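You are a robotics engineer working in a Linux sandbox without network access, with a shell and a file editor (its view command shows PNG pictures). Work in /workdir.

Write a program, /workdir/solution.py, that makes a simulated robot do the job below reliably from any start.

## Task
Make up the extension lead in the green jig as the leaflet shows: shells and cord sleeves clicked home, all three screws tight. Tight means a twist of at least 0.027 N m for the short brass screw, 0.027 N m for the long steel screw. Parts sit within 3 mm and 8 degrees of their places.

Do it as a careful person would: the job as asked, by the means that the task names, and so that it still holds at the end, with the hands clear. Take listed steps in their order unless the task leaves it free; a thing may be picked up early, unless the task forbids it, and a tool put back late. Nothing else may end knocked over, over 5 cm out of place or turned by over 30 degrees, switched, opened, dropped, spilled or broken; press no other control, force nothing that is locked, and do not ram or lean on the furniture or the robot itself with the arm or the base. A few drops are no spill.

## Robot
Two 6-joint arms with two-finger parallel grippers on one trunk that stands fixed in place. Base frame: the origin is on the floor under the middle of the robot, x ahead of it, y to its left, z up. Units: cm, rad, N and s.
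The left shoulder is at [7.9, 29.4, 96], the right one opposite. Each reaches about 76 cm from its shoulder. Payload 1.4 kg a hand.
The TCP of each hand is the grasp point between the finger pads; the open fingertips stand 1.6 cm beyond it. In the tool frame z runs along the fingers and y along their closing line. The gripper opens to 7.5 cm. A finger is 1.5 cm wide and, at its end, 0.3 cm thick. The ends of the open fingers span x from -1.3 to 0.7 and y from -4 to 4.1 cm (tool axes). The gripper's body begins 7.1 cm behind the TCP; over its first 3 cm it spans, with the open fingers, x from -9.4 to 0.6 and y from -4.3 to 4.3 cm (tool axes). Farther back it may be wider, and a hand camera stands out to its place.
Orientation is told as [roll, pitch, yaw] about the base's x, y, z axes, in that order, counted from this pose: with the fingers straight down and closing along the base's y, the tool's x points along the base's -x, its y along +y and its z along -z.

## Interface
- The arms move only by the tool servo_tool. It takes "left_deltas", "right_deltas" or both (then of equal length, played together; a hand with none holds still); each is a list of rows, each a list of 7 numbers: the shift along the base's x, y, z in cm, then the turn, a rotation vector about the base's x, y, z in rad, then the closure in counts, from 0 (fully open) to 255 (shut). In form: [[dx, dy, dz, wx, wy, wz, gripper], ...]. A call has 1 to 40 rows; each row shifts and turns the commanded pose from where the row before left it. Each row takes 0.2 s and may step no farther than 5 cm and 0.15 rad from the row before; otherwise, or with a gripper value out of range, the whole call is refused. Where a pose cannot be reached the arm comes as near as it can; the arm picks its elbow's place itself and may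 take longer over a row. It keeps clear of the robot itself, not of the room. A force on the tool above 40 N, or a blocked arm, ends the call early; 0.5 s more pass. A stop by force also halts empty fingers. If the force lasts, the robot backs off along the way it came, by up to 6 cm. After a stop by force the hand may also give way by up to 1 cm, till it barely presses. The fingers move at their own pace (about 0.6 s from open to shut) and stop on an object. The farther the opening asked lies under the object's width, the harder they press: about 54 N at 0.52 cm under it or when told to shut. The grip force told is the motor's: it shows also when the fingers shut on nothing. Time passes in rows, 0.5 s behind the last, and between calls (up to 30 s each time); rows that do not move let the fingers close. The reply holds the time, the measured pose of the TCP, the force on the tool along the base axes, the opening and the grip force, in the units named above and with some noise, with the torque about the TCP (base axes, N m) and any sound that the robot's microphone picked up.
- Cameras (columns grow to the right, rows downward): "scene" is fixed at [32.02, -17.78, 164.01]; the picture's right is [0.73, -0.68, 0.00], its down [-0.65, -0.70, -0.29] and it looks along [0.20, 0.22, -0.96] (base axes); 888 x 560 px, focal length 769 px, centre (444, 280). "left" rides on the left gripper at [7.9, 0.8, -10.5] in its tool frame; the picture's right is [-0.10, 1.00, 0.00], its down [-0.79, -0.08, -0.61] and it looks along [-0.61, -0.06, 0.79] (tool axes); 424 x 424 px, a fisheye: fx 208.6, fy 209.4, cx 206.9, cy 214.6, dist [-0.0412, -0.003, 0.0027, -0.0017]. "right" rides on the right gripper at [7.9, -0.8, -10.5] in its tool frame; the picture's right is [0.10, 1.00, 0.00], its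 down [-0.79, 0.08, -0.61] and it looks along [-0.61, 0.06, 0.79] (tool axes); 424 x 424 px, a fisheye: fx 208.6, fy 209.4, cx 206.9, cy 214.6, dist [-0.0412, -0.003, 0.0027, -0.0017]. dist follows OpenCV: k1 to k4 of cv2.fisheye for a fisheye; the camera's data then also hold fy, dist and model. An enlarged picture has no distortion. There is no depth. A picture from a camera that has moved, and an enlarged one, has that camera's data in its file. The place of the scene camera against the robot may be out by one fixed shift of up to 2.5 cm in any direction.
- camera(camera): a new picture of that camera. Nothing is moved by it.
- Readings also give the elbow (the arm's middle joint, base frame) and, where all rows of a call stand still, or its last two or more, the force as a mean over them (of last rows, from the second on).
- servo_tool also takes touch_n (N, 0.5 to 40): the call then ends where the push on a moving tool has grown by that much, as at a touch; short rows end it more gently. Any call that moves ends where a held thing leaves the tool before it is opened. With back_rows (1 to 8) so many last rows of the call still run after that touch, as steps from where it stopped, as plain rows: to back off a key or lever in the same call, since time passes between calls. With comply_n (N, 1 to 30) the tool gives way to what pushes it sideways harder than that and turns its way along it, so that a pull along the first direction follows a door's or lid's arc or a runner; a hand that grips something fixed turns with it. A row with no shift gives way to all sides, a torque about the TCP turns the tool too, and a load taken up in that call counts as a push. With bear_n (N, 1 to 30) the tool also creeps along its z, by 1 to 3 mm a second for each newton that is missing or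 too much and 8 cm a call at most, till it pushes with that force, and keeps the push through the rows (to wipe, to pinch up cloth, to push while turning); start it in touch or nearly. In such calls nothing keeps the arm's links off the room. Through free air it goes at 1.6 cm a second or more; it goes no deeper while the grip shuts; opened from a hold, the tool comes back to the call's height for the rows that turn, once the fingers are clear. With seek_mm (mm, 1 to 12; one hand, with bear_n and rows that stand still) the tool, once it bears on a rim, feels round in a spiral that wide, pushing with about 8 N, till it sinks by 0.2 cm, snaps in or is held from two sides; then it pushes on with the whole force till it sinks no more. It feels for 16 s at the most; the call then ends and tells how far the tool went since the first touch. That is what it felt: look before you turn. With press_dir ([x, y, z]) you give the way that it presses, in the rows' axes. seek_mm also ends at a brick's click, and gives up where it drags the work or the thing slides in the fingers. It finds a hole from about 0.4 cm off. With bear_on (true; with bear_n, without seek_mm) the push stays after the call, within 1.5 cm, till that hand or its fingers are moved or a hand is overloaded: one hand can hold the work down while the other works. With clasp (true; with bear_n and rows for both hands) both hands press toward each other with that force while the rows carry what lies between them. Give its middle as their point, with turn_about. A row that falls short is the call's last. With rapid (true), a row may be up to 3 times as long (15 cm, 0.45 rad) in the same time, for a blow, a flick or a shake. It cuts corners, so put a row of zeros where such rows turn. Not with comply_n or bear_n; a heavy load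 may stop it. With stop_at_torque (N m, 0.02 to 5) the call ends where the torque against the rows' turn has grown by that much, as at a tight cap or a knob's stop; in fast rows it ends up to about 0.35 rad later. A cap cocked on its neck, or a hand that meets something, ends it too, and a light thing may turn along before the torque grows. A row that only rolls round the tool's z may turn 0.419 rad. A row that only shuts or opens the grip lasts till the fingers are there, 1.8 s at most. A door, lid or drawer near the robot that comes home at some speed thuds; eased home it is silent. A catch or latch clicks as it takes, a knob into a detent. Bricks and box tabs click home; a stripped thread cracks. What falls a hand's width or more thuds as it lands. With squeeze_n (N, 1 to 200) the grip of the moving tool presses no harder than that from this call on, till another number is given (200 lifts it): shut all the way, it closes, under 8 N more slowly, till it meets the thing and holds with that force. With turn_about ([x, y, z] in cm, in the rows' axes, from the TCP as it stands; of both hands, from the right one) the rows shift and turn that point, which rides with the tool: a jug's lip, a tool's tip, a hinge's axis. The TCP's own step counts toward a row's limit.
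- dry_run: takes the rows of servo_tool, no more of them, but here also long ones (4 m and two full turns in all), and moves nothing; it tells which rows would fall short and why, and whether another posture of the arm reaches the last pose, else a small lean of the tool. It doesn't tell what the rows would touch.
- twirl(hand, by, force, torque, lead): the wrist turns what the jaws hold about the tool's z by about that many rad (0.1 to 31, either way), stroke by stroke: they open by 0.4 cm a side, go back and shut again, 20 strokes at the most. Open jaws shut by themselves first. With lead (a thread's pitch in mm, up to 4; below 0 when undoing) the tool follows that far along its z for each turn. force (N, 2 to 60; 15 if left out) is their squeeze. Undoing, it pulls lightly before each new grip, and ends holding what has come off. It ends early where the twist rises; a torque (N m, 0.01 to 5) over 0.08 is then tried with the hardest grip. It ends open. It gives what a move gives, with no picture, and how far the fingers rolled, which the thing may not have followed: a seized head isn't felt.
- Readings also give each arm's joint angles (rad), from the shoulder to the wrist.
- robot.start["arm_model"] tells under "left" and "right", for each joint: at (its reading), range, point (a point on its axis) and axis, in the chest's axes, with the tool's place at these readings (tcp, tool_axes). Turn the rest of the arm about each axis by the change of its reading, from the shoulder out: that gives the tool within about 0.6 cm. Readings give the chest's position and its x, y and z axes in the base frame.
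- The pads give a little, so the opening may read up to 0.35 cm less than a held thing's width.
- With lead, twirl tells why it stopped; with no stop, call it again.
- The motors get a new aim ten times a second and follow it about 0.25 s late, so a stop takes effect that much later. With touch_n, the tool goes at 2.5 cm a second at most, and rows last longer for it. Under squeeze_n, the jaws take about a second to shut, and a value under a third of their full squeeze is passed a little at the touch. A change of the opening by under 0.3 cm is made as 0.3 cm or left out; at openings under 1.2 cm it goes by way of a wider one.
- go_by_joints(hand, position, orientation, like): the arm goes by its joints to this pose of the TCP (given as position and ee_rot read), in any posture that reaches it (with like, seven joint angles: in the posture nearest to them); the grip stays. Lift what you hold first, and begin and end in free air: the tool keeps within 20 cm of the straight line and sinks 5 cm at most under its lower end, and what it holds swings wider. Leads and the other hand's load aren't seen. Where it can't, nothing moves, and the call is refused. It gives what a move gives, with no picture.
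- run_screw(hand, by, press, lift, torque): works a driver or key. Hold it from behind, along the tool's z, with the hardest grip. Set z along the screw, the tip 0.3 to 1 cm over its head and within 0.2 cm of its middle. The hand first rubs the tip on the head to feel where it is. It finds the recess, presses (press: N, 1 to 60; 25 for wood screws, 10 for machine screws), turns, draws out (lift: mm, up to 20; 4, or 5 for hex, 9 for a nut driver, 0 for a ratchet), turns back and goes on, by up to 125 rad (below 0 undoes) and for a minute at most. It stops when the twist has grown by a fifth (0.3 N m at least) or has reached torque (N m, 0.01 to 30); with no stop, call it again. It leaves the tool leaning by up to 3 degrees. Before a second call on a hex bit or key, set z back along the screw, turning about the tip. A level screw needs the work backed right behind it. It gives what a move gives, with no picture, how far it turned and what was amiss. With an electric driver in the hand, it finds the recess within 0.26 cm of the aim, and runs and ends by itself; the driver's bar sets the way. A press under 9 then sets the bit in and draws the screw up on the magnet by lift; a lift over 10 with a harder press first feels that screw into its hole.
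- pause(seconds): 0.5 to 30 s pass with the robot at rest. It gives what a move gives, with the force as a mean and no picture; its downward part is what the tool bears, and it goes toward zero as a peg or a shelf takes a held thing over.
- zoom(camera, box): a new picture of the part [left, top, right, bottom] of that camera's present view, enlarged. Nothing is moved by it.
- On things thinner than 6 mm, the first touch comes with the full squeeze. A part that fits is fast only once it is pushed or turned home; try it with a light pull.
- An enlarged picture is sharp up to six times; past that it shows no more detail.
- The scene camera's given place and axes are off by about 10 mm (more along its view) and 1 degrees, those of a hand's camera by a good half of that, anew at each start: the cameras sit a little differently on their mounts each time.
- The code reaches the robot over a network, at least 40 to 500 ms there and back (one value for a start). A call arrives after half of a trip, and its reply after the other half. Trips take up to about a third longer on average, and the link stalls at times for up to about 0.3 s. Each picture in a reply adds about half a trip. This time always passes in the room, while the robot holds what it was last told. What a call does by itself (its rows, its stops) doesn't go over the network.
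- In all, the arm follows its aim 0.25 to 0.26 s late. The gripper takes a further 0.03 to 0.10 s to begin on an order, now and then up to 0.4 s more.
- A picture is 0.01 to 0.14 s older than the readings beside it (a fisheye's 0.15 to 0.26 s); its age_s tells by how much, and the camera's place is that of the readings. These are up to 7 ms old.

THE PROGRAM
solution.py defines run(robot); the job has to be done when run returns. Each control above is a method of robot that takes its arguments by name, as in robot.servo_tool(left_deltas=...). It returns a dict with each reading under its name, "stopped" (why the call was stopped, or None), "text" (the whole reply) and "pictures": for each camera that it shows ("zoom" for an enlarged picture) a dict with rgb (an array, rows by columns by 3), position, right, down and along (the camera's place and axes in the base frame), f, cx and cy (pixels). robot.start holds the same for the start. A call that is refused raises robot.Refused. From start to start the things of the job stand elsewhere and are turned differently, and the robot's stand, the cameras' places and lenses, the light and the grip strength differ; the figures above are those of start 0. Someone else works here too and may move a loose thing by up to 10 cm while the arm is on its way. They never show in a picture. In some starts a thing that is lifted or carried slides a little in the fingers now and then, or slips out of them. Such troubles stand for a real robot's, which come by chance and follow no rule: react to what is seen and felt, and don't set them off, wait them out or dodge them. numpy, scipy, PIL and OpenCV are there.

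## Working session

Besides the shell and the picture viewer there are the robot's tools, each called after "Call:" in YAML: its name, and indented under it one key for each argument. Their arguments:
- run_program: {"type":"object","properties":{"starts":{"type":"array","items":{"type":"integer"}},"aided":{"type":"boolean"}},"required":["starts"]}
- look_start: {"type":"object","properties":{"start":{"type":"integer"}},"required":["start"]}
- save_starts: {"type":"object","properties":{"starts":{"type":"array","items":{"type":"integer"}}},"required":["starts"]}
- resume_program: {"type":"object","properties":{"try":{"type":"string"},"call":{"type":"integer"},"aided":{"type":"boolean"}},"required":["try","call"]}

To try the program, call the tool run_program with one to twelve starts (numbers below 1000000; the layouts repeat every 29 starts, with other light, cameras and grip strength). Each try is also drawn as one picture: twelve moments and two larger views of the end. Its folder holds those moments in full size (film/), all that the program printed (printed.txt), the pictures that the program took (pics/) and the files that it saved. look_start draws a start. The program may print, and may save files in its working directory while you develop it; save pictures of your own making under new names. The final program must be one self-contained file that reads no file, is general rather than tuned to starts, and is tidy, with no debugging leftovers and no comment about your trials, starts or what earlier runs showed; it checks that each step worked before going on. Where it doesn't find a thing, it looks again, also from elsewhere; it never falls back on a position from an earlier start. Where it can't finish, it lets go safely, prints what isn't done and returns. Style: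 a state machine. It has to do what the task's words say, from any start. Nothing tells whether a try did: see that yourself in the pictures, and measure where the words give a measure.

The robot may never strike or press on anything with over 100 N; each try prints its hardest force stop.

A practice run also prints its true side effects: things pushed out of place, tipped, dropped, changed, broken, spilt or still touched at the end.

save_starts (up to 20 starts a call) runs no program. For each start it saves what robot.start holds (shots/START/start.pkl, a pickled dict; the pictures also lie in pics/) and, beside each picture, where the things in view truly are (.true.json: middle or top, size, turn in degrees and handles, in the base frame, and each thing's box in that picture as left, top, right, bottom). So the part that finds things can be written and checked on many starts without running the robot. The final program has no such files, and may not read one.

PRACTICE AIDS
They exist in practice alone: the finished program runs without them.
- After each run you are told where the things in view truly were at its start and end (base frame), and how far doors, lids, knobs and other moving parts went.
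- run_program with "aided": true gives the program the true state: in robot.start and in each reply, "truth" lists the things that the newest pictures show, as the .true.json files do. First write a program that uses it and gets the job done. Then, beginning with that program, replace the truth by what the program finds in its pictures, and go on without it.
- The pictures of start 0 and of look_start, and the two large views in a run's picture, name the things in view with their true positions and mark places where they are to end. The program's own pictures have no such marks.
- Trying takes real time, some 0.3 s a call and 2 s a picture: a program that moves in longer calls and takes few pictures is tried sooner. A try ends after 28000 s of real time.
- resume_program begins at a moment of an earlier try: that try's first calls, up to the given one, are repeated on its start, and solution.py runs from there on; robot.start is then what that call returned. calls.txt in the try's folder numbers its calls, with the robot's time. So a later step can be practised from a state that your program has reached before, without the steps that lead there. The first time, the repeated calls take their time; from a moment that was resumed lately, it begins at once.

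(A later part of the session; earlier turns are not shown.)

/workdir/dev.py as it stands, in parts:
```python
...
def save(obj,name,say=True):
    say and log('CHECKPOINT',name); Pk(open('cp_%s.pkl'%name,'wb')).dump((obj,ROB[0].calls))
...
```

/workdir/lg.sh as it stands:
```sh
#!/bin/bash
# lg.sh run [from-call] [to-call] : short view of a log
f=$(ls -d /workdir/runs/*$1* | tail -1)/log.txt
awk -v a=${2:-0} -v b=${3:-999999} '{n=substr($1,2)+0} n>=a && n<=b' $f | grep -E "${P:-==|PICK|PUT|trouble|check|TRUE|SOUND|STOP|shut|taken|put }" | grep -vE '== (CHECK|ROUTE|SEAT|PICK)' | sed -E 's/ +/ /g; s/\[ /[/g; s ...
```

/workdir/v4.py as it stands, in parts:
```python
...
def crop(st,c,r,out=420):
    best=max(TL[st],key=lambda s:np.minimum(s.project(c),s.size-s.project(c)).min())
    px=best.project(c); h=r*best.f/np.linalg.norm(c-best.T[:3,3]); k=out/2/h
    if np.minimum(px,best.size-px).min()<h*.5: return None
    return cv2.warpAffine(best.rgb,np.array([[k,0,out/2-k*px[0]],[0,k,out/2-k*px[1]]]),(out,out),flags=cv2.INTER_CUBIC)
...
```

```bash
cd /workdir; ./lg.sh 068_start0 2854 2920 | cut -c1-220 | tail -50; grep -n "screwdriver\|DRIVER" src/parts.py src/grips.py src/cell.py
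```

```text
[2854] == NEXT real 1374 cpu 149
[2854] == STOW real 1374 cpu 149
[2876] taken [0.068 -0.014 -0.012 0.002 0.008 0.001] 1.9 1.9 20.7
[2878] PUT left tilt=[70. 0.] x=[0.3 0.1] open=4.00 cost=0.18 gT=[-0.67 -0.25 7.77] w=1.90 drop=0.10 [-28.8 6.3 0. 0. 0. 0. ]
[2910] put (array([-0.103, 0.623, -4.357]), array([0.03 , 0.008, 0.002])) [-1.006 3.694 0.441]
[2914] trouble the screwdriver is not where it was
[2914] == RECOVER real 1431 cpu 163
src/parts.py:28:DRIVER_STAND = np.array([-28.8, 6.3, 4.25])
src/parts.py:44:              lathe([(-0.05, 1.4), (DRIVER_STAND[2], 1.4)], *DRIVER_STAND[:2], 24),
src/parts.py:145:    "screwdriver": driver(),
src/parts.py:171:    return spins(2 if kind == "rail" else 8 if "screw" in kind and kind != "screwdriver" else 1)
src/grips.py:84:# The screwdriver is fetched by its neck from the side, and worked on the roll joint's axis, deep between the fingers.
src/cell.py:8:    "white sleeve": shift(14.8, 3.2, 1.05), "screwdriver": shift(*DRIVER_STAND[:2], 0.0),
src/cell.py:311:            screens = [b for b in self.parts if b.kind == "screwdriver" and np.linalg.norm(b.middle - point) > 1]
src/cell.py:333:        tall = [(b.world, b.solid) for b in self.parts if b.kind == "screwdriver" and b is not arm.held]
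```

```bash
cd /workdir; sed -n 20,60p src/parts.py; grep -n "def driver" -A14 src/parts.py; sed -n 80,87p src/grips.py; ls runs/068_start0 | head -30; ls runs/068_start0/dbg* | tail -12; cat show.py; sed -n '/^2878/,/^2914/p' runs/068_start0/trace.txt | cut -c1-200 | head -50
```

```text
        rim = radius * (np.outer(np.cos(a), (-t[1], t[0], 0)) + np.outer(np.sin(a), (0, 0, 1)))
        pieces.append(np.vstack([np.r_[p, 0] - 0.02 * t + rim, np.r_[q, 0] + 0.02 * t + rim]))
    return pieces


JIG_TOP, JIG_SEAT, BLOCK_Y, PLUG_X, PLUG_Y = 1.4, 1.55, -2.6, 2.2, 3.2
BLOCK_SEAM, PLUG_SEAM = 0.9, 0.7
BLOCK_SCREWS, PLUG_SCREW, RAIL_X, POLE_Y = (-1.9, 0.9), -0.46, -0.5, 0.95
DRIVER_STAND = np.array([-28.8, 6.3, 4.25])
TABLE_Z, TABLE_EDGE = -1.0, -12.7


def jig_pieces():
    def pin(x, y, top):
        return lathe([(JIG_TOP - 0.05, 0.197), (top - 0.31, 0.197), (top, 0.065)], x, y, 16)
    pieces = [rounded(-7.5, 7.5, -6.2, 6.2, 0.2, JIG_TOP, 0.11), box(-1.29, -0.95, 1.91, 4.49, 1.3, 1.9)]
    for s in (1, -1):
        pieces += [pin(x, BLOCK_Y + s * y, 2.8) for x, y in ((4.1, 2.1), (-4.1, 2.1), (5.05, 1.2), (-5.05, 1.2))]
        pieces += [pin(x, PLUG_Y + s * y, 2.6) for x, y in ((0.65, 1.65), (3.65, 1.2), (4.3, 0.75))]
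    return pieces


def board_pieces():
    pieces = [box(-31.95, 37.95, -10.68, 10.65, TABLE_Z, 0),
              lathe([(-0.05, 1.4), (DRIVER_STAND[2], 1.4)], *DRIVER_STAND[:2], 24),
              box(-13.4, -13.0, -0.7, 2.3, -0.05, 0.6), box(-10.2, -9.8, -0.7, 2.3, -0.05, 0.6),
              box(-13.4, -9.5, 6.1, 7.9, -0.05, 0.6), box(-24.35, -16.65, 5.8, 8.6, -0.05, 0.6)]
    pieces += [lathe([(-0.05, 0.7), (0.9, 0.7)], -28.8, y, 16) for y in (-1.0, -4.5, -8.0)]
    for y in (-5.0, -8.5):
        for x in (-23.3, -17.7):
            pieces += [box(x - 0.4, x + 0.4, y - 0.59, y + 0.59, -0.05, 0.75)]
            pieces += [box(x - 0.4, x + 0.4, y + s * 0.29, y + s * 0.59, 0.7, 1.05) for s in (1, -1)]
    for y in (-4.5, -8.0):
        pieces += [box(-12.8, -12.4, y - 0.39, y + 0.39, -0.05, 1.05), box(-10.9, -10.1, y - 0.39, y + 0.39, -0.05, 0.75)]
    for y in (3.2, -2.6):
        pieces += [box(14.8, 16.6, y - 0.5, y + 0.5, -0.05, 0.6), box(13.75, 14.15, y - 0.25, y + 0.25, -0.05, 0.95)]
    return pieces


def block_lower():
    h = BLOCK_SEAM
125:def driver():
126-    """Its origin is the middle of the blade's edge."""
127-    return Solid([lathe([(0.9, 0.19), (6.4, 0.19)], sides=12), lathe([(6.18, 0.8), (6.4, 1.02), (7.42, 0.82)], sides=24),
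128-                  lathe([(7.42, 0.82), (8.27, 1.03), (13.0, 1.04), (13.4, 0.62)], sides=24)], 0.15,
129-                 plain=[lathe([(0, 0.15), (1.0, 0.19)], sides=8)])
130-
131-
132-SOLIDS = {
133-    "jig": Solid(jig_pieces(), 0.12),
134-    "board": Solid(board_pieces(), 0.12, [ring(-28.8, y, 0.9, 0.19, 12) for y in (-1.0, -4.5, -8.0)]),
135-    "cream lower shell": block_lower(),
136-    "cream upper shell": block_upper(),
137-    "white lower shell": plug_lower(),
138-    "white upper shell": Solid(plug_slab(0.66), 0.07, [ring(PLUG_SCREW, 0, 0.68, 0.295, 16)]),
139-    "black sleeve": sleeve([(-1.24, 0.25), (-1.38, 0.86), (-1.53, POLE_Y), (-1.7, POLE_Y)], -2.11),
        if any(np.linalg.norm(twist(inv(S @ grip.T) @ failed.T) * (1, 1, 1, 3, 3, 3)) < 0.6 for S in likenesses(kind)):
            grip.cost += 0.5


# The screwdriver is fetched by its neck from the side, and worked on the roll joint's axis, deep between the fingers.
SIDEWAYS = ry(-1.22) @ DOWN @ rz(np.pi)
FETCHING_GRIP = Grip(pose(SIDEWAYS, (0, 0, 7.4) - SIDEWAYS @ (-0.1, 0, 0.8)), 1.9)
WORKING_GRIP = Grip(pose(DOWN, (0, 0, 13.4) - DOWN @ (-TCP_OFFSET, 0, -5.4)), 1.66)
calls.txt
cp_1513.pkl
cp_1552.pkl
cp_1906.pkl
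cp_2176.pkl
cp_2854.pkl
cp_2914.pkl
dbg
film
film.png
log.txt
pics
printed.txt
solution.py
trace.txt
0071.jpg
0071.pkl
0072.jpg
0072.pkl
0073.jpg
0073.pkl
0074.jpg
0074.pkl
0075.jpg
0075.pkl
0076.jpg
0076.pkl
import sys,glob
from dbg import *
run=sys.argv[1]; run=sorted(glob.glob('/workdir/runs/*'))[-1] if run=='-' else glob.glob('/workdir/runs/*'+run+'*')[-1]
cols=int(sys.argv[2]); ims=[]
for a in sys.argv[3:]:
    for n in (range(int(a.split('-')[0]),int(a.split('-')[1])+1) if '-' in a else [int(a)]):
        im=np.array(Image.open(run+'/dbg/%04d.jpg'%n))
        if im.shape[0]==424: ims+=[im[:,k:k+424] for k in range(0,im.shape[1],424)]
        else: ims.append(cv2.resize(im[:,164:724],(424,424),interpolation=cv2.INTER_AREA))
grid(ims,cols,'/workdir/pics/a.png')
2878 r n13 cmd   1.00  -3.37   2.82 | got   0.91  -3.06   3.23 | lag   0.01  -0.18   0.17 | F  -0.5   0.5   0.5 | qlag   0.34  -0.33   0.03   0.55  -0.37   0.83 | at  -2.90 -10.22  16.57 w2.77  
2879 r n20 cmd  26.23  -8.88   3.58 | got  26.30  -9.09   3.30 | lag  -0.07   0.03   0.45 | F  -0.2   0.9  -0.2 | qlag  -0.14  -0.33  -0.67   0.68   0.56   0.55 | at  22.84 -18.67  20.74 w2.77  
2880 l n16 cmd -21.09  14.26  -2.19 | got -21.06  14.07  -2.14 | lag   0.06   0.16  -0.13 | F   0.9  -2.3   0.9 | qlag  -0.10   0.38  -0.09  -0.95  -0.21   1.30 | at -28.06   6.39  12.93 w1.90  
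2881 r n2  cmd   0.00   0.00   0.00 | got   0.01   0.06   0.05 | lag  -0.07  -0.03   0.40 | F  -0.2  -0.4  -0.5 | qlag  -0.06  -0.29  -0.61   0.75   0.44   0.52 | at  22.85 -18.61  20.79 w7.45  
2882 r n25 cmd -44.42  18.97  -2.02 | got -44.20  19.01  -1.50 | lag  -0.29  -0.07  -0.12 | F   1.7  -1.2  -0.4 | qlag   0.24   0.25  -0.07  -0.35   0.26   1.17 | at -20.88  -0.40  18.73 w7.45  
2883 l n3  cmd   0.02   0.16  -0.56 | got  -0.08   0.31  -0.39 | lag   0.16   0.01  -0.30 | F   0.1   0.3  -0.4 | qlag  -0.17   0.51   0.08  -0.84  -0.30   1.00 | at -28.15   6.71  12.54 w1.90  
2886 l n4  cmd   0.19   0.05  -0.64 | got   0.07   0.07  -0.61 | lag   0.20   0.06  -0.31 | F  -0.0   0.1  -0.2 | qlag  -0.23   0.43   0.51  -2.03  -0.28   1.68 | at -28.03   6.65  11.82 w1.90  
2887 l n2  cmd   0.08  -0.02  -0.08 | got   0.06   0.04  -0.07 | lag   0.22  -0.00  -0.31 | F   0.2   0.4  -0.4 | qlag  -0.25   0.22   0.88  -2.29  -0.10   1.68 | at -27.96   6.70  11.77 w1.90  
2888 l n2  cmd   0.04  -0.05  -0.04 | got   0.01  -0.09  -0.27 | lag   0.25   0.04  -0.09 | F  -0.3   0.2   0.1 | qlag  -0.28   0.12   0.59  -1.91  -0.24   1.58 | at -27.96   6.61  11.52 w1.90  
2889 l n2  cmd   0.03   0.01   0.11 | got   0.04  -0.01  -0.02 | lag   0.24   0.06   0.04 | F  -1.1   1.2  -0.1 | qlag  -0.28  -0.06   0.50  -1.48  -0.14   1.49 | at -27.92   6.61  11.51 w1.90  
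2890 l n2  cmd   0.00   0.01   0.12 | got  -0.00   0.01   0.00 | lag   0.24   0.06   0.16 | F   0.3   0.2  -0.4 | qlag  -0.28  -0.24   0.50  -1.24  -0.13   1.48 | at -27.92   6.62  11.51 w1.90  
2891 l n2  cmd   0.00   0.01   0.12 | got   0.00  -0.00   0.01 | lag   0.24   0.07   0.27 | F  -0.6   0.5  -0.6 | qlag  -0.28  -0.38   0.46  -1.00  -0.12   1.48 | at -27.92   6.62  11.52 w1.90  
2892 l n2  cmd   0.00   0.01   0.12 | got  -0.00  -0.01   0.03 | lag   0.24   0.09   0.36 | F  -0.1   0.8  -0.1 | qlag  -0.29  -0.45   0.41  -0.93  -0.17   1.51 | at -27.92   6.61  11.55 w1.90  
2893 l n2  cmd   0.00   0.01   0.10 | got   0.00   0.00   0.00 | lag   0.24   0.10   0.46 | F  -1.1  -0.2  -0.2 | qlag  -0.29  -0.57   0.40  -0.79  -0.17   1.51 | at -27.92   6.61  11.55 w1.90  
2896 l n2  cmd   0.07   0.07   0.10 | got  -0.04   0.06   0.06 | lag   0.26   0.19   0.55 | F   0.5   0.2   0.7 | qlag  -0.33  -0.62   0.34  -1.20  -0.10   1.60 | at -28.03   6.58  11.51 w1.90  
2897 l n2  cmd   0.09   0.02   0.05 | got   0.07   0.01   0.09 | lag   0.28   0.20   0.51 | F  -0.8   1.8  -0.2 | qlag  -0.36  -0.61   0.40  -1.35  -0.02   1.75 | at -27.95   6.60  11.62 w1.90  
2898 l n3  cmd   0.03   0.01  -0.30 | got   0.05   0.02   0.00 | lag   0.25   0.19   0.21 | F  -0.6   0.7   0.1 | qlag  -0.34  -0.26   0.39  -1.51   0.07   1.93 | at -27.89   6.62  11.63 w1.90  
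2899 l n3  cmd  -0.01   0.00  -0.30 | got   0.04   0.04   0.03 | lag   0.20   0.15  -0.13 | F  -0.4  -0.0   0.4 | qlag  -0.29   0.11   0.28  -1.15   0.14   2.12 | at -27.83   6.68  11.68 w1.90  
2900 l n2  cmd  -0.05  -0.03  -0.04 | got  -0.04  -0.02  -0.05 | lag   0.19   0.14  -0.12 | F   0.8  -0.4   0.1 | qlag  -0.28  -0.11   0.79  -1.91   0.26   2.45 | at -27.85   6.66  11.63 w1.90  
2901 l n3  cmd  -0.03  -0.02  -0.26 | got   0.01  -0.00  -0.10 | lag   0.15   0.12  -0.28 | F  -0.6   1.1  -0.3 | qlag  -0.23   0.22   0.55  -1.54   0.06   2.63 | at -27.84   6.66  11.54 w1.90  
2902 l n2  cmd  -0.04  -0.02  -0.08 | got  -0.14   0.02  -0.06 | lag   0.25   0.07  -0.30 | F   0.5  -2.9   0.6 | qlag  -0.34   0.12   0.79  -1.67   0.10   3.06 | at -27.97   6.68  11.49 w1.90  
2903 l n2  cmd   0.04  -0.04  -0.04 | got   0.04   0.05   0.10 | lag   0.25  -0.02  -0.44 | F  -1.7   1.9   0.0 | qlag  -0.33   0.04   1.36  -2.34   0.16   3.25 | at -27.92   6.74  11.59 w1.90  
2904 l n2  cmd   0.01  -0.08  -0.04 | got   0.00  -0.04  -0.05 | lag   0.26  -0.06  -0.43 | F  -0.5   1.4   0.3 | qlag  -0.34  -0.10   1.52  -2.17   0.28   3.33 | at -27.91   6.71  11.55 w1.90  
2905 l n2  cmd  -0.00  -0.05  -0.07 | got   0.03  -0.01  -0.00 | lag   0.23  -0.10  -0.51 | F   0.2   1.3   0.7 | qlag  -0.30  -0.09   1.60  -2.12   0.31   3.27 | at -27.88   6.70  11.55 w1.90  
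2906 l n2  cmd  -0.02  -0.05  -0.16 | got   0.00  -0.01  -0.01 | lag   0.21  -0.14  -0.66 | F  -1.2   1.0   1.5 | qlag  -0.28  -0.03   1.81  -2.32   0.43   3.39 | at -27.88   6.68  11.54 w1.90  
2907 l n2  cmd  -0.02  -0.04  -0.18 | got  -0.01  -0.04  -0.01 | lag   0.20  -0.14  -0.84 | F  -1.0   1.5   1.1 | qlag  -0.28   0.03   1.90  -2.30   0.71   3.64 | at -27.88   6.64  11.53 w1.90  
2908 l n3  cmd  -0.02  -0.02  -0.22 | got  -0.04  -0.03  -0.02 | lag   0.21  -0.12  -1.04 | F   0.7  -0.2   2.1 | qlag  -0.32   0.15   2.19  -3.13   0.91   3.92 | at -27.91   6.61  11.51 w1.90  
2909 l n3  cmd  -0.00   0.01  -0.30 | got  -0.04  -0.00   0.01 | lag   0.25  -0.11  -1.35 | F   0.4  -0.9   1.7 | qlag  -0.38   0.47   2.34  -3.79   1.10   4.18 | at -27.95   6.61  11.52 w1.90  
2910 l n4  cmd   0.00   0.00   1.49 | got   0.08  -0.38   0.13 | lag   0.17   0.27   0.00 | F  -1.0   3.7   0.4 | qlag  -0.35  -0.82   1.85  -3.62   0.94   3.92 | at -27.86   6.22  11.65 w1.90  
2911 l n2  cmd   0.00   0.00   0.00 | got   0.05  -0.05  -0.11 | lag   0.12   0.32   0.11 | F  -0.2   0.0  -0.0 | qlag  -0.30  -0.95   2.18  -4.63   0.83   4.15 | at -27.80   6.17  11.54 w4.00  
2912 l n8  cmd  -2.39  -0.86   0.91 | got  -2.11  -0.80   0.46 | lag  -0.16   0.25   0.56 | F   0.2  -0.4   0.1 | qlag   0.12  -0.36  -0.32  -0.26  -0.30   0.63 | at -29.89   5.35  11.98 w4.00  
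```

```bash
cd /workdir; cat src/cell.py
```

```text
from grips import *

# ---------------------------------------------------------------- the work place as the robot knows it

HOMES = {
    "cream lower shell": shift(-20.5, 7.2, 0.6), "white lower shell": shift(-11.5, 7.0, 0.6),
    "white upper shell": shift(-11.5, 0.8, 0.6), "black sleeve": shift(14.8, -2.6, 1.05),
    "white sleeve": shift(14.8, 3.2, 1.05), "screwdriver": shift(*DRIVER_STAND[:2], 0.0),
}
ROOM = Solid([], plain=[box(-70, 60, -30, 12.5, -8, TABLE_Z), box(-70, 60, 12.5, 40, -8, 11)])
ROOM.outline = ROOM.outline[np.abs(ROOM.outline[:, 1] - 12.5) < 0.01]
JIG_SLAB = Solid([], plain=[box(-7.5, 7.5, -6.2, 6.2, 0, JIG_SEAT)])
BERTH = 3.5


class Part(Body):
    def __init__(self, kind, T):
        super().__init__(T, SOLIDS[kind])
        self.kind, self.turns, self.snaps = kind, 0.0, 0


def cheapest(options, judge, limit=np.inf, patience=12):
    """Judge the (lower bound, item) options in their order, till none is likely to beat the best (cost, result) or the limit."""
    best, idle = (np.inf, None), 0
    for bound, item in sorted(options, key=lambda option: option[0]):
        if bound >= min(best[0], limit) - 0.15 or idle > patience:
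            break
        result = judge(item)
        if result and result[0] < best[0]:
            best, idle = result, 0
        elif result and best[1] is not None:
            idle += 1
    return best


def gap(movers, things, reach=0.5):
    """The least distance, up to the reach, between solids at given poses and the things."""
    least = reach
    for thing in things:
        back, B = inv(thing.world), thing.solid
        for T, A in movers:
            T = back @ T
            middle, half = T[:3, :3] @ A.middle + T[:3, 3], np.abs(T[:3, :3]) @ (A.high - A.middle) + least
            low, high = middle - half, middle + half
            if (low < B.high).all() and (high > B.low).all():
                least = B.nearest(apply(T, A.outline), least)
                least = A.nearest(apply(inv(T), B.outline[((B.outline > low) & (B.outline < high)).all(1)]), least)
                if least < 0:
                    return least
    return least


def jig_guess(shot):
    """The pose that the jig has if it is the largest green patch, level and facing the robot; or None."""
    r, g, b = np.moveaxis(shot.image, 2, 0)
    mask = ((g > 1.12 * r + 2) & (g > 0.88 * b) & (g < 170)).astype(np.uint8)
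    mask = cv2.morphologyEx(mask, cv2.MORPH_OPEN, np.ones((5, 5), np.uint8))
    outlines = cv2.findContours(mask, cv2.RETR_EXTERNAL, cv2.CHAIN_APPROX_NONE)[0]
    if not outlines:
        return None
    rays, eye = shot.rays(max(outlines, key=cv2.contourArea)[:, 0]), shot.camera.world[:3, 3]
    if len(rays) < 50 or rays[:, 2].max() > -0.05:
        return None
    middle, (a, b), angle = cv2.minAreaRect((100 * rays[:, :2] / -rays[:, 2:]).astype(np.float32))
    drop = 100 * (15.0 + 12.4) / (a + b)
    yaw = wrap(np.radians(angle + (90 if a < b else 0)) + np.pi / 2, np.pi) - np.pi / 2
    return pose(rz(yaw), np.r_[eye[:2] + np.array(middle) * drop / 100, eye[2] - drop - JIG_TOP])


class Cell:
    """The arms and all known bodies; every pose is told in the board's frame."""

    def __init__(self, robot):
        self.robot = robot
        self.arms = {side: Arm(robot, side) for side in SIDES}
        self.board, self.jig = Part("board", np.eye(4)), Part("jig", np.eye(4))
        self.room, self.jig_slab = Body(np.eye(4), ROOM), Body(np.eye(4), JIG_SLAB, self.jig)
        self.parts, self.last_seen, self.berth = [], {}, BERTH

    def other(self, arm):
        return self.arms["left" if arm.side == "right" else "right"]

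    @property
    def things(self):
        return [self.board, self.jig] + self.parts

    @property
    def screens(self):
        return self.things + [body for arm in self.arms.values() for body in [arm.hand] + arm.fingers]

    def obstacles(self, *but):
        """All that stands or lies about, but these."""
        carried = [arm.held for arm in self.arms.values()]
        return [b for b in self.things + [self.room, self.jig_slab] if b not in but and b not in carried]

    def note(self, *what):
        """A hook for following the program's work."""

    # ---- looking

    def calibrate_camera(self, arm):
        """Find the camera's true place on the hand from its view of the fingers at three openings."""
        views = []
        for opening in (4.0, 1.2, OPEN):
            arm.grip(opening)
            shot = arm.picture(apply(arm.T, (0, 0, 0.3)), 3.0 + opening / 4)
            fingers = [Body(f.T, f.solid, arm.hand) for f in arm.fingers]
            views.append((shot, fingers, fingers))
        arm.camera.T = arm.told_mount
        arm.camera.doubt((0.4, 0.4, 0.8, 0.009, 0.009, 0.009), anew=True)
        fit = Fit(views, [arm.camera]).search(8).keep()
        self.note("camera", arm, fit)
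        return fit.share() > 0.48

    def find_board(self, arm):
        """Find the jig and the board from where the arm is, and place the arm's base by them."""
        guess = jig_guess(arm.picture(apply(arm.camera.world, (0, -6, 20)), 15))
        if guess is not None:
            guess = jig_guess(arm.picture(guess[:3, 3], 14))
        if guess is None:
            return False
        shot, seen, held = arm.picture(apply(guess, (-6, 0, 0)), 22), [self.board, self.jig], arm.T
        arm.hand.T = inv(guess) @ held
        arm.hand.doubt((1.0, 1.0, 1.5, 0.05, 0.05, 0.05), np.eye(4), anew=True)
        arm.hand.doubt((0, 0, 2.0, 0, 0, 0), arm.camera.world)
        fit = Fit([(shot, seen, seen + arm.fingers)], [arm.hand]).search(10)
        self.note("board", arm, fit)
        seen_at, base = arm.T, arm.T @ inv(held)
        found = fit.share() > 0.48 and base[2, 2] > 0.985
        if found:
            upright = rz(np.arctan2(base[1, 0], base[0, 0]))
            arm.base = pose(upright, -upright @ inv(base)[:3, 3])
            arm.P[:6, :6] = np.diag([3.0, 3.0, 3.0, 0.008, 0.008, 0.1]) ** 2
        arm.predict()
        if found:
            fit = Fit([(shot, seen, seen + arm.fingers)], [arm.hand])
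            fit.set(np.linalg.solve(fit.roots[0], twist(inv(arm.T) @ seen_at)))
            fit.solve((2.5, 1.6, 1.0)).keep()
            arm.learn()
            bare = shot.project(np.array(list(product(np.arange(-26, 14, 0.5), (-9.8, -9.3), [0]))))
            arm.wood = np.median(chroma(shot.sample(bare[shot.inside(bare)][None])[0]), axis=0)
        return found

    def fit(self, shots, free=(), search=False):
        """Place the hands and the free bodies by the (arm, picture) pairs; with search, the first of those may be far off."""
        known = [b for b in self.things if b in free or np.trace(b.cov) < 0.1]
        hands = [arm.hand for arm in self.arms.values()] + [shot.camera for _, shot in shots] + [self.jig] * (self.jig not in free)

        def views(but=()):
            return [(shot, [b for b in known + self.other(arm).fingers if not set(but) & set(b.line())], self.screens) for arm, shot in shots]

        fit = Fit(views(), list(free) + hands)
        if not search:
            fit.solve((6, 4, 2.5, 1.6, 1.0))
        if search or fit.share() < 0.48:
            fit.undo()
            Fit(views(free[:1]), list(free[1:]) + hands).search()
            for body in free[:1]:
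                seen = [b for b in self.screens if body in b.line() and b.solid.points.size]
                Fit([(shot, seen, self.screens) for _, shot in shots], [body]).search()
            fit.adopt().solve((2.5, 1.6, 1.0))
        self.note("look", shots[0][0], fit)
        return fit

    def accept(self, fit):
        fit.keep()
        for arm in self.arms.values():
            arm.learn()

    def look(self, arm, point, radius, free=(), search=False):
        """Take a picture, and place the hand and the free bodies by it if it shows them well enough."""
        for _ in range(2):
            fit = self.fit([(arm, arm.picture(point, radius))], free, search)
            if fit.share() > 0.42:
                self.accept(fit)
                return True
            fit.undo()
        return False

    def jog_jig(self, spread=0.05):
        """Allow for the loose jig having slid."""
        self.jig.doubt((spread, spread, 0, 0, 0, 0.1 * spread))

    def find_jig(self, arm):
        cov = self.jig.cov
        self.jog_jig(0.9)
        if not self.look(arm, self.jig.middle, 12, [self.jig], True):
            self.jig.cov = cov

    def calibrate_fingers(self, arm):
        """Let the other hand's camera see the fingertips over the jig, to tell how far ahead of their own camera they are."""
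        point = np.array([-2.0, -2.6, 4.0])
        poses = [pose(rz(yaw) @ ry(-pitch) @ DOWN, point + (0, 0, TIP_Z)) for pitch in (0.1, 0.4, 0.7) for yaw in (1.57, 1.0, 2.1)]
        T = next(T for T in poses if slack(arm.joints_for(T)) > 0.2)
        arm.grip(2.5)
        self.go(arm, T)
        self.look(arm, point - (0, 0, 2), 7)
        if self.post_spotter(arm, point, T):
            jaw = Body(np.eye(4), None, arm.hand).doubt((0.03, 0.03, 0.2, 0, 0, 0), arm.camera.world)
            for finger in arm.fingers:
                finger.parent = jaw
            fit = self.fit([(each, each.picture(point - (0, 0, 1), 5)) for each in (self.other(arm), arm)], [jaw], True)
            for finger in arm.fingers:
                finger.parent = arm.hand
            if min(fit.share(finger) for finger in arm.fingers) > 0.3:
                self.accept(fit)
                arm.move_fingers(jaw.T)
            else:
                fit.undo()

    # ---- moving about

    def lifted(self, arm, q, height):
        """A posture with the hand that much higher, drawn in toward the shoulder where it must be."""
        T = raised(forward(arm.side, q), height)
        inward = -rz(q[0])[:, 0]
        for pull in np.arange(0, 12, 0.5):
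            higher = inverse(arm.side, shift(*pull * inward) @ T)
            if higher is not None and higher[2] > min(q[2], 0.5):
                return np.clip(higher, Q_LOW + 0.01, Q_HIGH - 0.01)
        return q

    def rooms(self, arm):
        """A function that tells a posture's room to the things round the hand, and to the other arm."""
        other = self.other(arm)
        things, there = self.obstacles() + other.bodies + [other.held] * (other.held is not None), other.balls(other.q)
        return lambda q: np.array([gap(arm.solids(arm.pose_at(q), loaded=True), things, 1.5), apart(arm.balls(q), there)])

    def ways(self, arm, q):
        """Postures to pass on the way to one: ever higher over the board, then more and more round about."""
        levels, random = [arm.pose_at(end)[2, 3] for end in (arm.q, q)], np.random.default_rng(0)

        def over(height):
            return [self.lifted(arm, end, min(levels) + height - z) if min(levels) + height > z else end for end, z in zip((arm.q, q), levels)]

        yield from map(over, (0, 2, 4.5, 8, 13, 18))
        for k in range(120):
            first, last = over((0, 2, 6)[k % 3])
            via = np.mean([first, last] + [PARKED] * (k % 4), axis=0) + random.normal(0, 0.1 + k / 300, 6)
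            if slack(via) > 0.1 and 0.8 < via[2] < 2.1 and forward(arm.side, via)[0, 3] > 22:
                yield [first, via, last]

    def travel(self, arm, q):
        """Take the arm to a posture, over whatever stands between and round the other arm."""
        room, best = self.rooms(arm), (np.inf, None)
        ends = [(room(posture), arm.pose_at(posture)[:3, 3]) for posture in (arm.q, q)]

        def shortfall(path):
            worst = 0.0
            for a, b in zip(path[:-1], path[1:]):
                count = int(np.abs(b - a) @ (45, 45, 30, 24, 17, 9) / 1.5) + 1
                for posture in np.linspace(a, b, count + 1)[1:]:
                    tip = arm.pose_at(posture)[:3, 3]
                    need = np.min([(1.5, self.berth)] + [free + np.linalg.norm(tip - end) * np.array([0.35, 0.2]) for free, end in ends], axis=0)
                    worst = max(worst, ((need - room(posture)) * (1, 0.3)).max())
                    if worst >= best[0]:
                        return worst
            return worst

        for vias in self.ways(arm, q):
            best = min(best, (shortfall([arm.q] + vias + [q]), vias), key=lambda way: way[0])
            if best[0] < 0.15:
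                break
        self.note("travel" if best[0] < 0.15 and len(best[1]) == 2 else "detour", arm.side, best[0], len(best[1]), ends[0][0], ends[1][0])
        if arm.follow(best[1] + [q]):
            raise Stuck("the %s arm was stopped on its way" % arm.side)

    def make_room(self, arm):
        """Move an arm away from the other, joint by joint."""
        room, path = self.rooms(arm), [arm.q]
        while len(path) < 8 and room(path[-1])[1] < self.berth:
            steps = [path[-1] + sign * step for step in np.diag([0.04, 0.04, 0.06, 0.08, 0.1, 0.15]) for sign in (1, -1, 0)]
            path.append(max((q for q in steps if slack(q) >= min(0.03, slack(arm.q))), key=lambda q: room(q) @ (5, 1)))
        if len(path) > 1:
            arm.follow(path[1:])

    def park(self, arm):
        if np.abs(arm.q - PARKED).max() > 0.1:
            self.travel(arm, PARKED)

    def go(self, arm, T):
        """Take the hand to a pose, with the other arm out of the way."""
        q, other = arm.joints_for(T), self.other(arm)
        if slack(q) < 0:
            raise Stuck("out of the %s arm's reach" % arm.side)
        way = np.linspace(arm.q, q, 10)
        there = other.balls(other.q)
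        if any(apart(arm.balls(p), there) < self.berth or gap(arm.solids(arm.pose_at(p), loaded=True), other.bodies, 4) < 4 for p in way):
            self.park(other)
        self.travel(arm, q)

    def vantages(self, arm, point, distances, above=0.32):
        """Poses of the hand from which its camera sees the point clear of the fingers, each with the ray."""
        aim = unit(arm.camera.T[:3, :3] @ (0, -above, 1))
        for heading, tilt, distance in product(np.radians(np.arange(0, 360, 20)), np.radians([8, 20, 32, 44, 56, 68]), distances):
            R = rz(heading) @ ry(np.arctan2(-aim[0], aim[2]) - tilt) @ DOWN
            T = pose(R, point - distance * R @ aim - R @ arm.camera.T[:3, 3])
            q = arm.joints_for(T)
            if slack(q) > 0.08 and q[2] > 0.65:
                yield T, q, R @ aim

    def visible(self, eye, points, solids, grow=0.1):
        """The share of the points that none of the (pose, solid) pairs hides."""
        hidden = [solid.hides(apply(inv(T), eye), apply(inv(T), points), grow) for T, solid in solids]
        return 1 - np.any(hidden, axis=0).mean() if hidden else 1.0

    def vantage(self, arm, point, distance, unlike=(), above=0.32, points=None):
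        """The cost and pose of a hand that sees the point, or the points, from that far and from other sides than these rays."""
        if points is None:
            points = point + box(-1, 1, -1, 1, 0, 0)
            screens = [b for b in self.parts if b.kind == "screwdriver" and np.linalg.norm(b.middle - point) > 1]
        else:
            screens = self.obstacles(self.room, self.jig_slab)

        def judge(item):
            cost, T = item
            seen = self.visible((T @ arm.camera.T)[:3, 3], points, [(b.world, b.solid) for b in screens], 0)
            return gap(arm.solids(T, loaded=True), self.obstacles(), 1.5) >= 1.5 and (cost + 3 * (1 - seen), T)

        options = [(np.arccos(-ray[2]) ** 2 + 3 * sum(np.exp((ray @ seen - 1) / 0.12) for seen in unlike)
                    + 0.08 * np.abs(q - arm.q).sum(), T) for T, q, ray in self.vantages(arm, point, [distance], above)]
        return cheapest([(option[0], option) for option in options], judge, patience=30)

    def post_spotter(self, arm, point, T, points=None, sweep=()):
        """Bring the other hand to see the point across the view that this hand has from T, clear of the sweep's poses too."""
        other = self.other(arm)
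        if other.held is not None:
            return False
        own = unit(point - (T @ arm.camera.T)[:3, 3])
        points = point + box(-0.6, 0.6, -0.6, 0.6, -0.3, -0.1) if points is None else points
        working = [Body(*pair) for pair in arm.solids(T) + arm.solids(raised(T, 3))]
        swept = [Body(*pair) for each in sweep for pair in arm.solids(each)]
        tall = [(b.world, b.solid) for b in self.parts if b.kind == "screwdriver" and b is not arm.held]
        postures = [arm.q] + [arm.joints_for(each) for each in (T, raised(T, 3), *sweep)]
        busy = [arm.balls(q) for q in postures if q is not None]
        options = list(self.vantages(other, point, (20, 26, 33, 40)))
        here = apply(inv(other.camera.world), point)
        if np.linalg.norm(unit(here)[:2] - (0, -0.3)) < 0.3 and here[2] < 36:
            options.append((other.T, other.q, unit(point - other.camera.world[:3, 3])))

        def judge(option):
            cost, pose_, q = option
            if min(apart(other.balls(q, OPEN), balls) for balls in busy) < self.berth:
                return None
            solids = other.solids(pose_, OPEN)
            if gap(solids, self.obstacles(), 2) < 2 or gap(solids, working, 4.5) < 4.5 or gap(solids, swept, 2.5) < 2.5:
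                return None
            return cost + 1.5 * (1 - self.visible((pose_ @ other.camera.T)[:3, 3], points, arm.solids(T) + solids[:2] + tall)), q

        costs = [1.5 * (ray @ own) ** 2 + 0.02 * np.linalg.norm(point - (pose_ @ other.camera.T)[:3, 3]) + 0.3 * (q is not other.q)
                 for pose_, q, ray in options]
        cost, q = cheapest([(c, (c, pose_, q)) for c, (pose_, q, _) in zip(costs, options)], judge)
        self.note("spotter", cost)
        if cost > 2.5:
            return False
        if other.opening < OPEN:
            other.grip(OPEN)
        if q is not other.q:
            self.travel(other, q)
        return True
```

```bash
cd /workdir; grep -n "" runs/068_start0/log.txt | tail -30 | cut -c1-230; python3 show.py 068 4 72-76
```

```text
192:[2787 5342s] stroke 9.924 -1.937 [ 0.018 -0.149 -0.048] [-0.295 -0.001] 1.48
193:[2793 5353s] look #67 l 0.64/0.43 u2=13 jig:0.34/1438(19) white_upper:0.57/1221(60) screwdriver:0.60/1032(62) f:0.53/87(7) f:0.39/61(2) | s:0.02,0.01,0.01,0.1,-0.1,0.0
194:[2793 5353s] slot 166.0 True
195:[2798 5360s] look #68 l 0.66/0.49 u2=9 jig:0.41/1550(36) white_upper:0.58/1093(59) screwdriver:0.63/1043(69) f:0.72/141(17) f:0.69/57(7) | s:-0.05,-0.05,-0.01,-0.2,0.3,0.1 w:-0.00,0.00,-0.00,0.0,-0.0,0.0
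196:[2820 5396s] stroke 10.036 0.647 [-0.035 -0.162 -0.193] [-0.337  0.027] 1.48
197:[2827 5404s] look #69 l 0.66/0.49 u2=7 jig:0.42/1561(36) white_upper:0.57/1139(59) screwdriver:0.63/1032(67) f:0.61/148(14) f:0.67/61(7) | s:-0.05,-0.04,-0.00,-0.2,0.3,0.0 w:-0.00,0.00,-0.00,0.0,-0.0,0.0 h:0.00,0.00,0.00,0.0,0
198:[2827 5404s] slot 122.0 False
199:[2845 5436s] STOPPED stopped in row 33 (right hand): the torque grew by the amount asked; the commanded pose is now the measured one
200:[2845 5436s] stroke 10.377 -0.805 [ 0.023 -0.062 -0.052] [-0.396  0.046] 1.48
201:[2847 5439s] twist -0.817 0.089
202:[2848 5441s] twist -0.826 0.089
203:[2849 5442s] twist -0.837 0.158
204:[2850 5444s] twist -0.848 0.178
205:[2851 5445s] twist -0.857 0.188
206:[2854 5449s] == NEXT  real 1374 cpu 149
207:[2854 5449s] == STOW  real 1374 cpu 149
208:[2860 5468s] look #70 l 0.72/0.54 u2=10 jig:0.64/306(25) screwdriver:0.60/500(39) | s:-0.01,-0.01,0.01,-0.0,0.0,0.0 h:-0.15,-0.06,-0.09,0.0,-0.2,-0.5 h:0.08,0.01,0.01,-0.3,-0.2,-0.3
209:[2864 5476s] look #71 l 0.74/0.60 u2=6 jig:0.75/106(14) screwdriver:0.61/522(41) | s:-0.01,-0.01,0.01,-0.0,0.0,-0.0 h:-0.04,0.01,-0.03,-0.0,-0.1,-0.1 h:0.02,0.03,-0.00,0.0,-0.1,-0.0
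210:[2869 5482s] look #72 l 0.78/0.63 u2=6 jig:0.67/48(6) screwdriver:0.64/529(45) | s:-0.00,-0.00,0.00,-0.0,-0.0,0.0 h:-0.01,-0.02,-0.00,-0.0,-0.1,-0.0 h:-0.01,0.02,0.01,0.0,-0.0,-0.0
211:[2876 5492s] taken [ 0.068 -0.014 -0.012  0.002  0.008  0.001] 1.9 1.9 20.7
212:[2878 5496s] PUT left tilt=[70.  0.] x=[0.3 0.1] open=4.00 cost=0.18 gT=[-0.67 -0.25  7.77] w=1.90 drop=0.10 [-28.8   6.3   0.    0.    0.    0. ]
213:[2880 5506s] spotter 1.238
214:[2885 5514s] look #73 l 0.53/0.58 u2=34 board:0.50/1221(48) jig:0.49/549(23) screwdriver:0.60/1209(68) f:0.75/253(28) f:0.67/55(7) | s:-0.17,-0.05,0.11,-0.1,0.2,-0.8 h:-0.11,0.04,-0.01,-0.0,-0.0,-0.4
215:[2895 5526s] look #74 l 0.52/0.60 u2=22 board:0.51/1291(52) jig:0.47/533(20) screwdriver:0.60/1194(68) f:0.77/253(29) f:0.59/55(5) | s:-0.01,0.00,0.00,0.0,0.0,-0.2 h:-0.13,-0.04,-0.14,0.1,-0.0,-0.3
216:[2910 5545s] put (array([-0.103,  0.623, -4.357]), array([0.03 , 0.008, 0.002])) [-1.006  3.694  0.441]
217:[2914 5549s] look #75 l 0.48/0.47 u2=22 board:0.57/2404(83) jig:0.80/102(15) screwdriver:0.14/982(-18) f:0.69/230(23) f:0.76/71(10) | s:0.47,-0.31,0.13,-3.9,-4.4,-0.4 h:-0.07,0.10,0.13,-0.2,0.0,-0.4
218:[2914 5549s] look #76 l 0.52/0.47 u2=34 board:0.60/2388(91) jig:0.75/103(14) screwdriver:0.16/1001(-16) f:0.69/230(23) f:0.70/77(10) | s:-1.63,-0.64,-0.16,-5.6,5.2,1.2 h:-0.08,0.10,0.12,-0.2,0.0,-0.3
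219:[2914 5549s] trouble the screwdriver is not where it was
220:[2914 5549s] == RECOVER  real 1431 cpu 163
221:[2914 5549s] ENOUGH
```

View /workdir/pics/a.png

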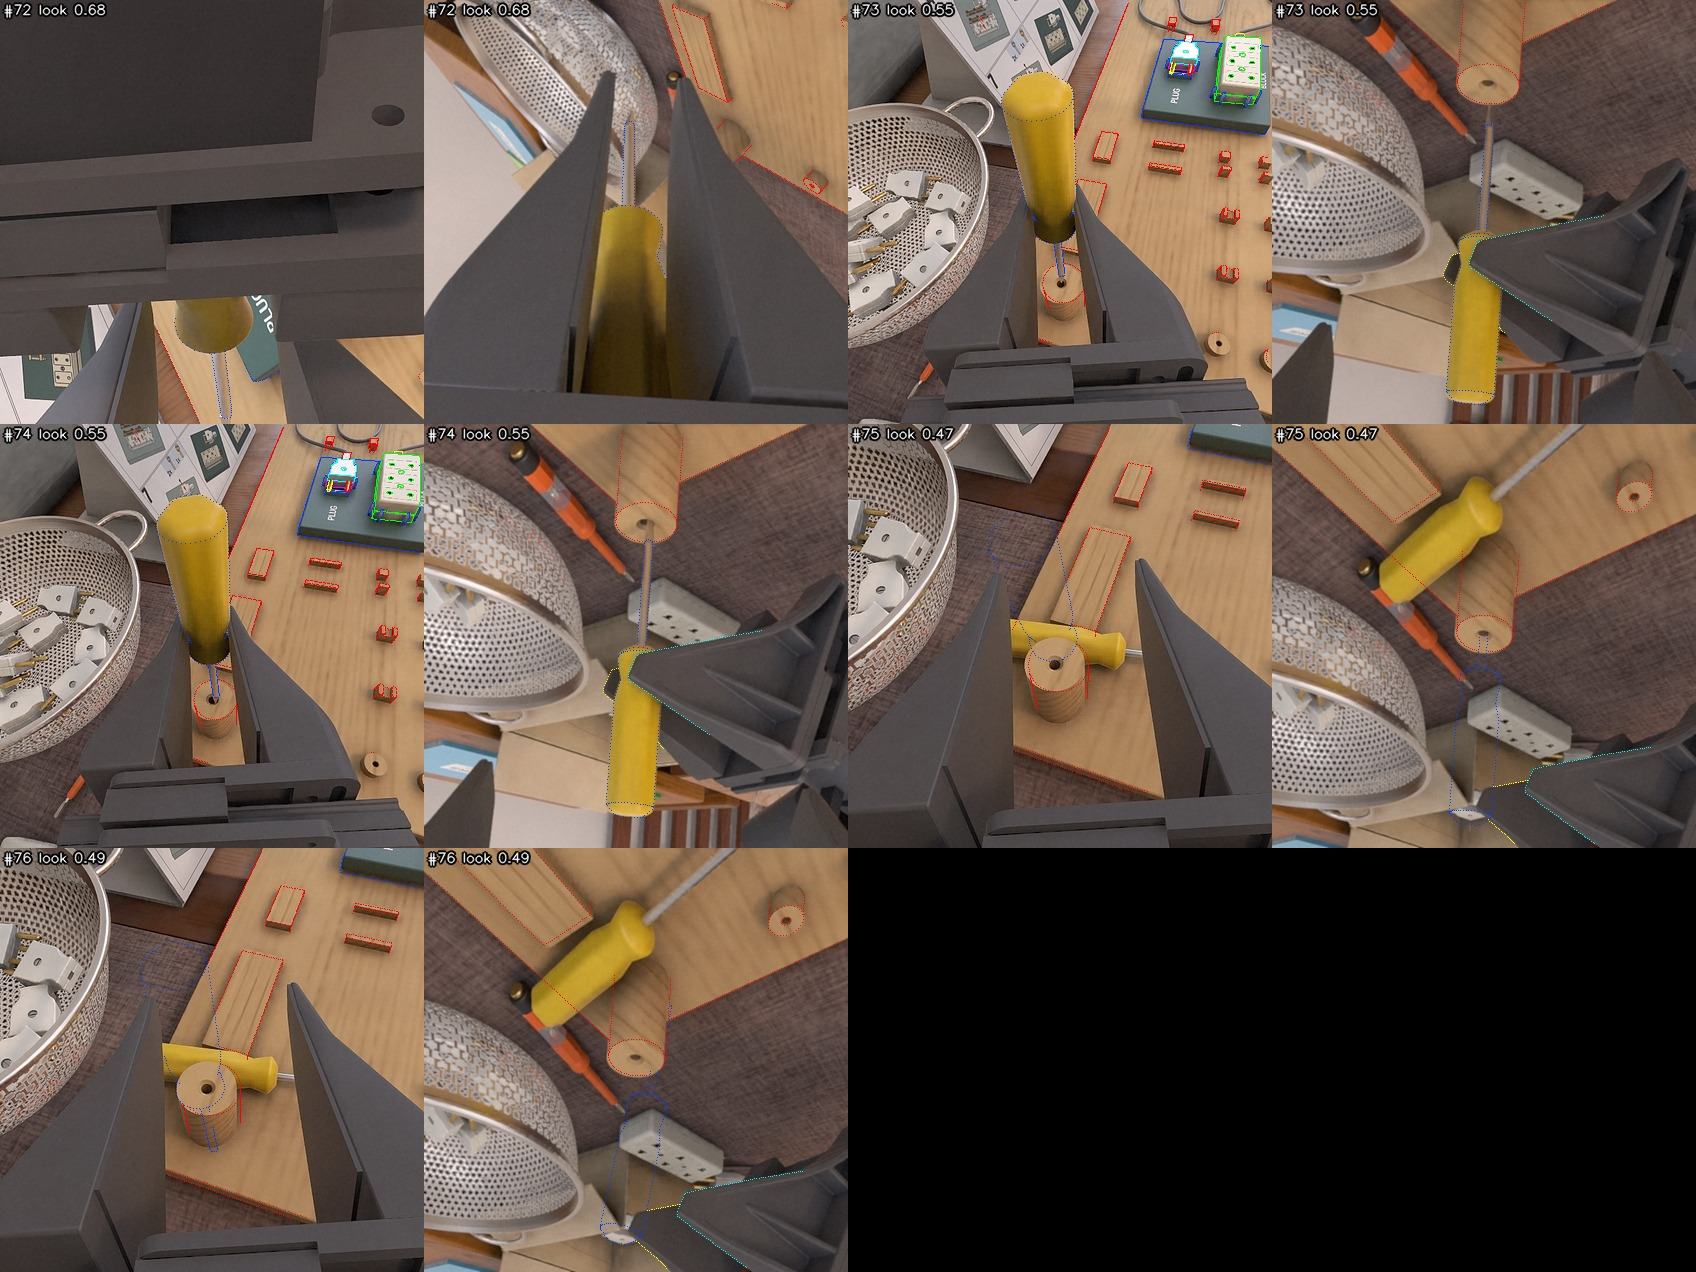

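```bash
cd /workdir; cat > /tmp/c.py <<'E'
from PIL import Image
import numpy as np
a=Image.open('runs/068_start0/dbg/0074.jpg'); b=Image.open('runs/068_start0/dbg/0076.jpg')
ims=[a.crop((165,225,265,325)),a.crop((600,50,700,150)),b.crop((160,195,260,295)),b.crop((585,160,685,260))]
out=Image.new('RGB',(1600,400))
for k,im in enumerate(ims): out.paste(im.resize((400,400),Image.BICUBIC),(400*k,0))
out.save('pics/a.png')
E
python3 /tmp/c.py; cat src/fit.py | sed -n 1,140p
```

```text
import cv2
import numpy as np
from scipy.spatial import ConvexHull
from kin import *

# ---------------------------------------------------------------- solids


def box(x0, x1, y0, y1, z0, z1):
    return np.array([(x, y, z) for x in (x0, x1) for y in (y0, y1) for z in (z0, z1)], float)


def prism(outline, z0, z1):
    return np.array([(x, y, z) for x, y in outline for z in (z0, z1)], float)


def lathe(profile, x=0.0, y=0.0, sides=20):
    """Corners of a convex body turned about z; the profile lists (z, radius)."""
    a = (np.arange(sides) + 0.5) * 2 * np.pi / sides
    return np.vstack([np.c_[x + r * np.cos(a), y + r * np.sin(a), np.full(sides, z)] for z, r in profile])


def ring(x, y, z, r, sides=20):
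    """A closed line on an upward face: the rim of a hole."""
    points = lathe([(z, r)], x, y, sides)
    return np.vstack([points, points[:1]])


def along_line(a, b, step):
    n = max(1, int(round(np.linalg.norm(b - a) / step)))
    return a + ((np.arange(n) + 0.5) / n)[:, None] * (b - a)


class Solid:
    """A union of convex pieces, with points along the edges that a camera can see.

    Within its halo, the edges of other things are taken to be hidden.
    """

    halo = -0.012

    def __init__(self, pieces, step=0.1, lines=(), plain=()):
        planes, self.first, samples, owner, coarse = [], [], [], [], []
        self.step = step
        for index, corners in enumerate(list(pieces) + list(plain)):
            hull = ConvexHull(corners)
            faces = np.unique(np.round(hull.equations, 5) + 0.0, axis=0)
            self.first.append(sum(map(len, planes)))
            planes.append(faces)
            if index < len(pieces):
                samples.append(np.vstack(self._edges(hull, step)))
                owner += [index] * len(samples[-1])
            else:
                coarse.append(np.vstack(self._edges(hull, 1.2))[:, :3])
        self.planes = np.vstack(planes)
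        self.pieces = list(pieces) + list(plain)
        self.corners = np.vstack(self.pieces)
        self.low, self.high = self.corners.min(0), self.corners.max(0)
        self.middle, self.radius = (self.low + self.high) / 2, np.linalg.norm(self.high - self.low) / 2
        rows = np.vstack(samples) if samples else np.zeros((0, 13))
        if len(rows):
            p, n1, n2 = rows[:, :3], rows[:, 6:9], rows[:, 9:12]
            cosine = (n1 * n2).sum(1, keepdims=True)
            joined = np.zeros(len(rows), bool)
            for a, b in ((n1, n2), (n2, n1)):
                d = self.piece_distances(p + 0.012 * unit(b - cosine * a) - 0.004 * a)
                d[np.arange(len(rows)), owner] = 1.0
                joined |= d.min(1) < 0
            rows = rows[~joined]
        up = np.array([0, 0, 1.0])
        for line in lines:
            for a, b in zip(line[:-1], line[1:]):
                points = along_line(a, b, step)
                rest = np.r_[unit(b - a), up, up, np.linalg.norm(b - a) / len(points) / step]
                rows = np.vstack([rows, np.c_[points, np.tile(rest, (len(points), 1))]])
        self.points, self.tangents, self.n1, self.n2 = (rows[:, k:k + 3] for k in (0, 3, 6, 9))
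        self.weights = np.minimum(rows[:, 12], 1.0)
        outline = np.vstack([self.corners, self.points] + coarse)
        self.outline = outline[np.unique(np.round(outline / 0.14), axis=0, return_index=True)[1]]
        cosine = (self.n1 * self.n2).sum(1)
        self.sharp = (cosine < 0.7) | (cosine > 0.99999)

    @staticmethod
    def _edges(hull, step):
        rows, normals = [], hull.equations[:, :3]
        for i, (face, near) in enumerate(zip(hull.simplices, hull.neighbors)):
            for k, j in enumerate(near):
                if j > i and normals[i] @ normals[j] < 0.9995:
                    a, b = hull.points[np.delete(face, k)]
                    points = along_line(a, b, step)
                    rest = np.r_[unit(b - a), normals[i], normals[j], np.linalg.norm(b - a) / len(points) / step]
                    rows.append(np.c_[points, np.tile(rest, (len(points), 1))])
        return rows

    def piece_distances(self, points):
        return np.maximum.reduceat(points @ self.planes[:, :3].T + self.planes[:, 3], self.first, axis=1)

    def distance(self, points):
        """A lower bound of each point's distance from the solid; below 0 inside it."""
        return self.piece_distances(points).min(1)

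    def nearest(self, points, reach):
        """The least distance of any of the points from the solid, if it is under the reach."""
        points = points[((points > self.low - reach) & (points < self.high + reach)).all(1)]
        return min(reach, self.distance(points).min()) if len(points) else reach

    def hides(self, eye, points, grow=-0.012):
        """Which of the points lie behind the solid, seen from the eye."""
        hidden = np.zeros(len(points), bool)
        ray = points - eye
        with np.errstate(divide="ignore", invalid="ignore"):
            t0, t1 = (self.low - 2 * abs(grow) - eye) / ray, (self.high + 2 * abs(grow) - eye) / ray
        near = np.flatnonzero(np.maximum(np.fmin(t0, t1).max(1), 0) < np.minimum(np.fmax(t0, t1).min(1), 1))
        if len(near):
            start = (self.planes[:, :3] @ eye + self.planes[:, 3] - grow).astype(np.float32)
            rate = (ray[near] @ self.planes[:, :3].T).astype(np.float32)
            rate[rate == 0] = 1e-9
            t = -start / rate
            enter = np.maximum.reduceat(np.where(rate < 0, t, 0), self.first, axis=1)
            leave = np.minimum.reduceat(np.where(rate > 0, t, 1), self.first, axis=1)
            hidden[near] = (enter < leave).any(1)
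        return hidden

    def facing(self, eye):
        """Indices of the edge points that would show from the eye if nothing stood before them."""
        ray = eye - self.points
        f1, f2 = (ray * self.n1).sum(1) > 0, (ray * self.n2).sum(1) > 0
        return np.flatnonzero((f1 != f2) | (self.sharp & f1 & f2))


# ---------------------------------------------------------------- bodies and pictures


def motion(u):
    return pose(rot(u[3:]), u[:3])


def twist(T):
    return np.r_[T[:3, 3], rotvec(T[:3, :3])]
```

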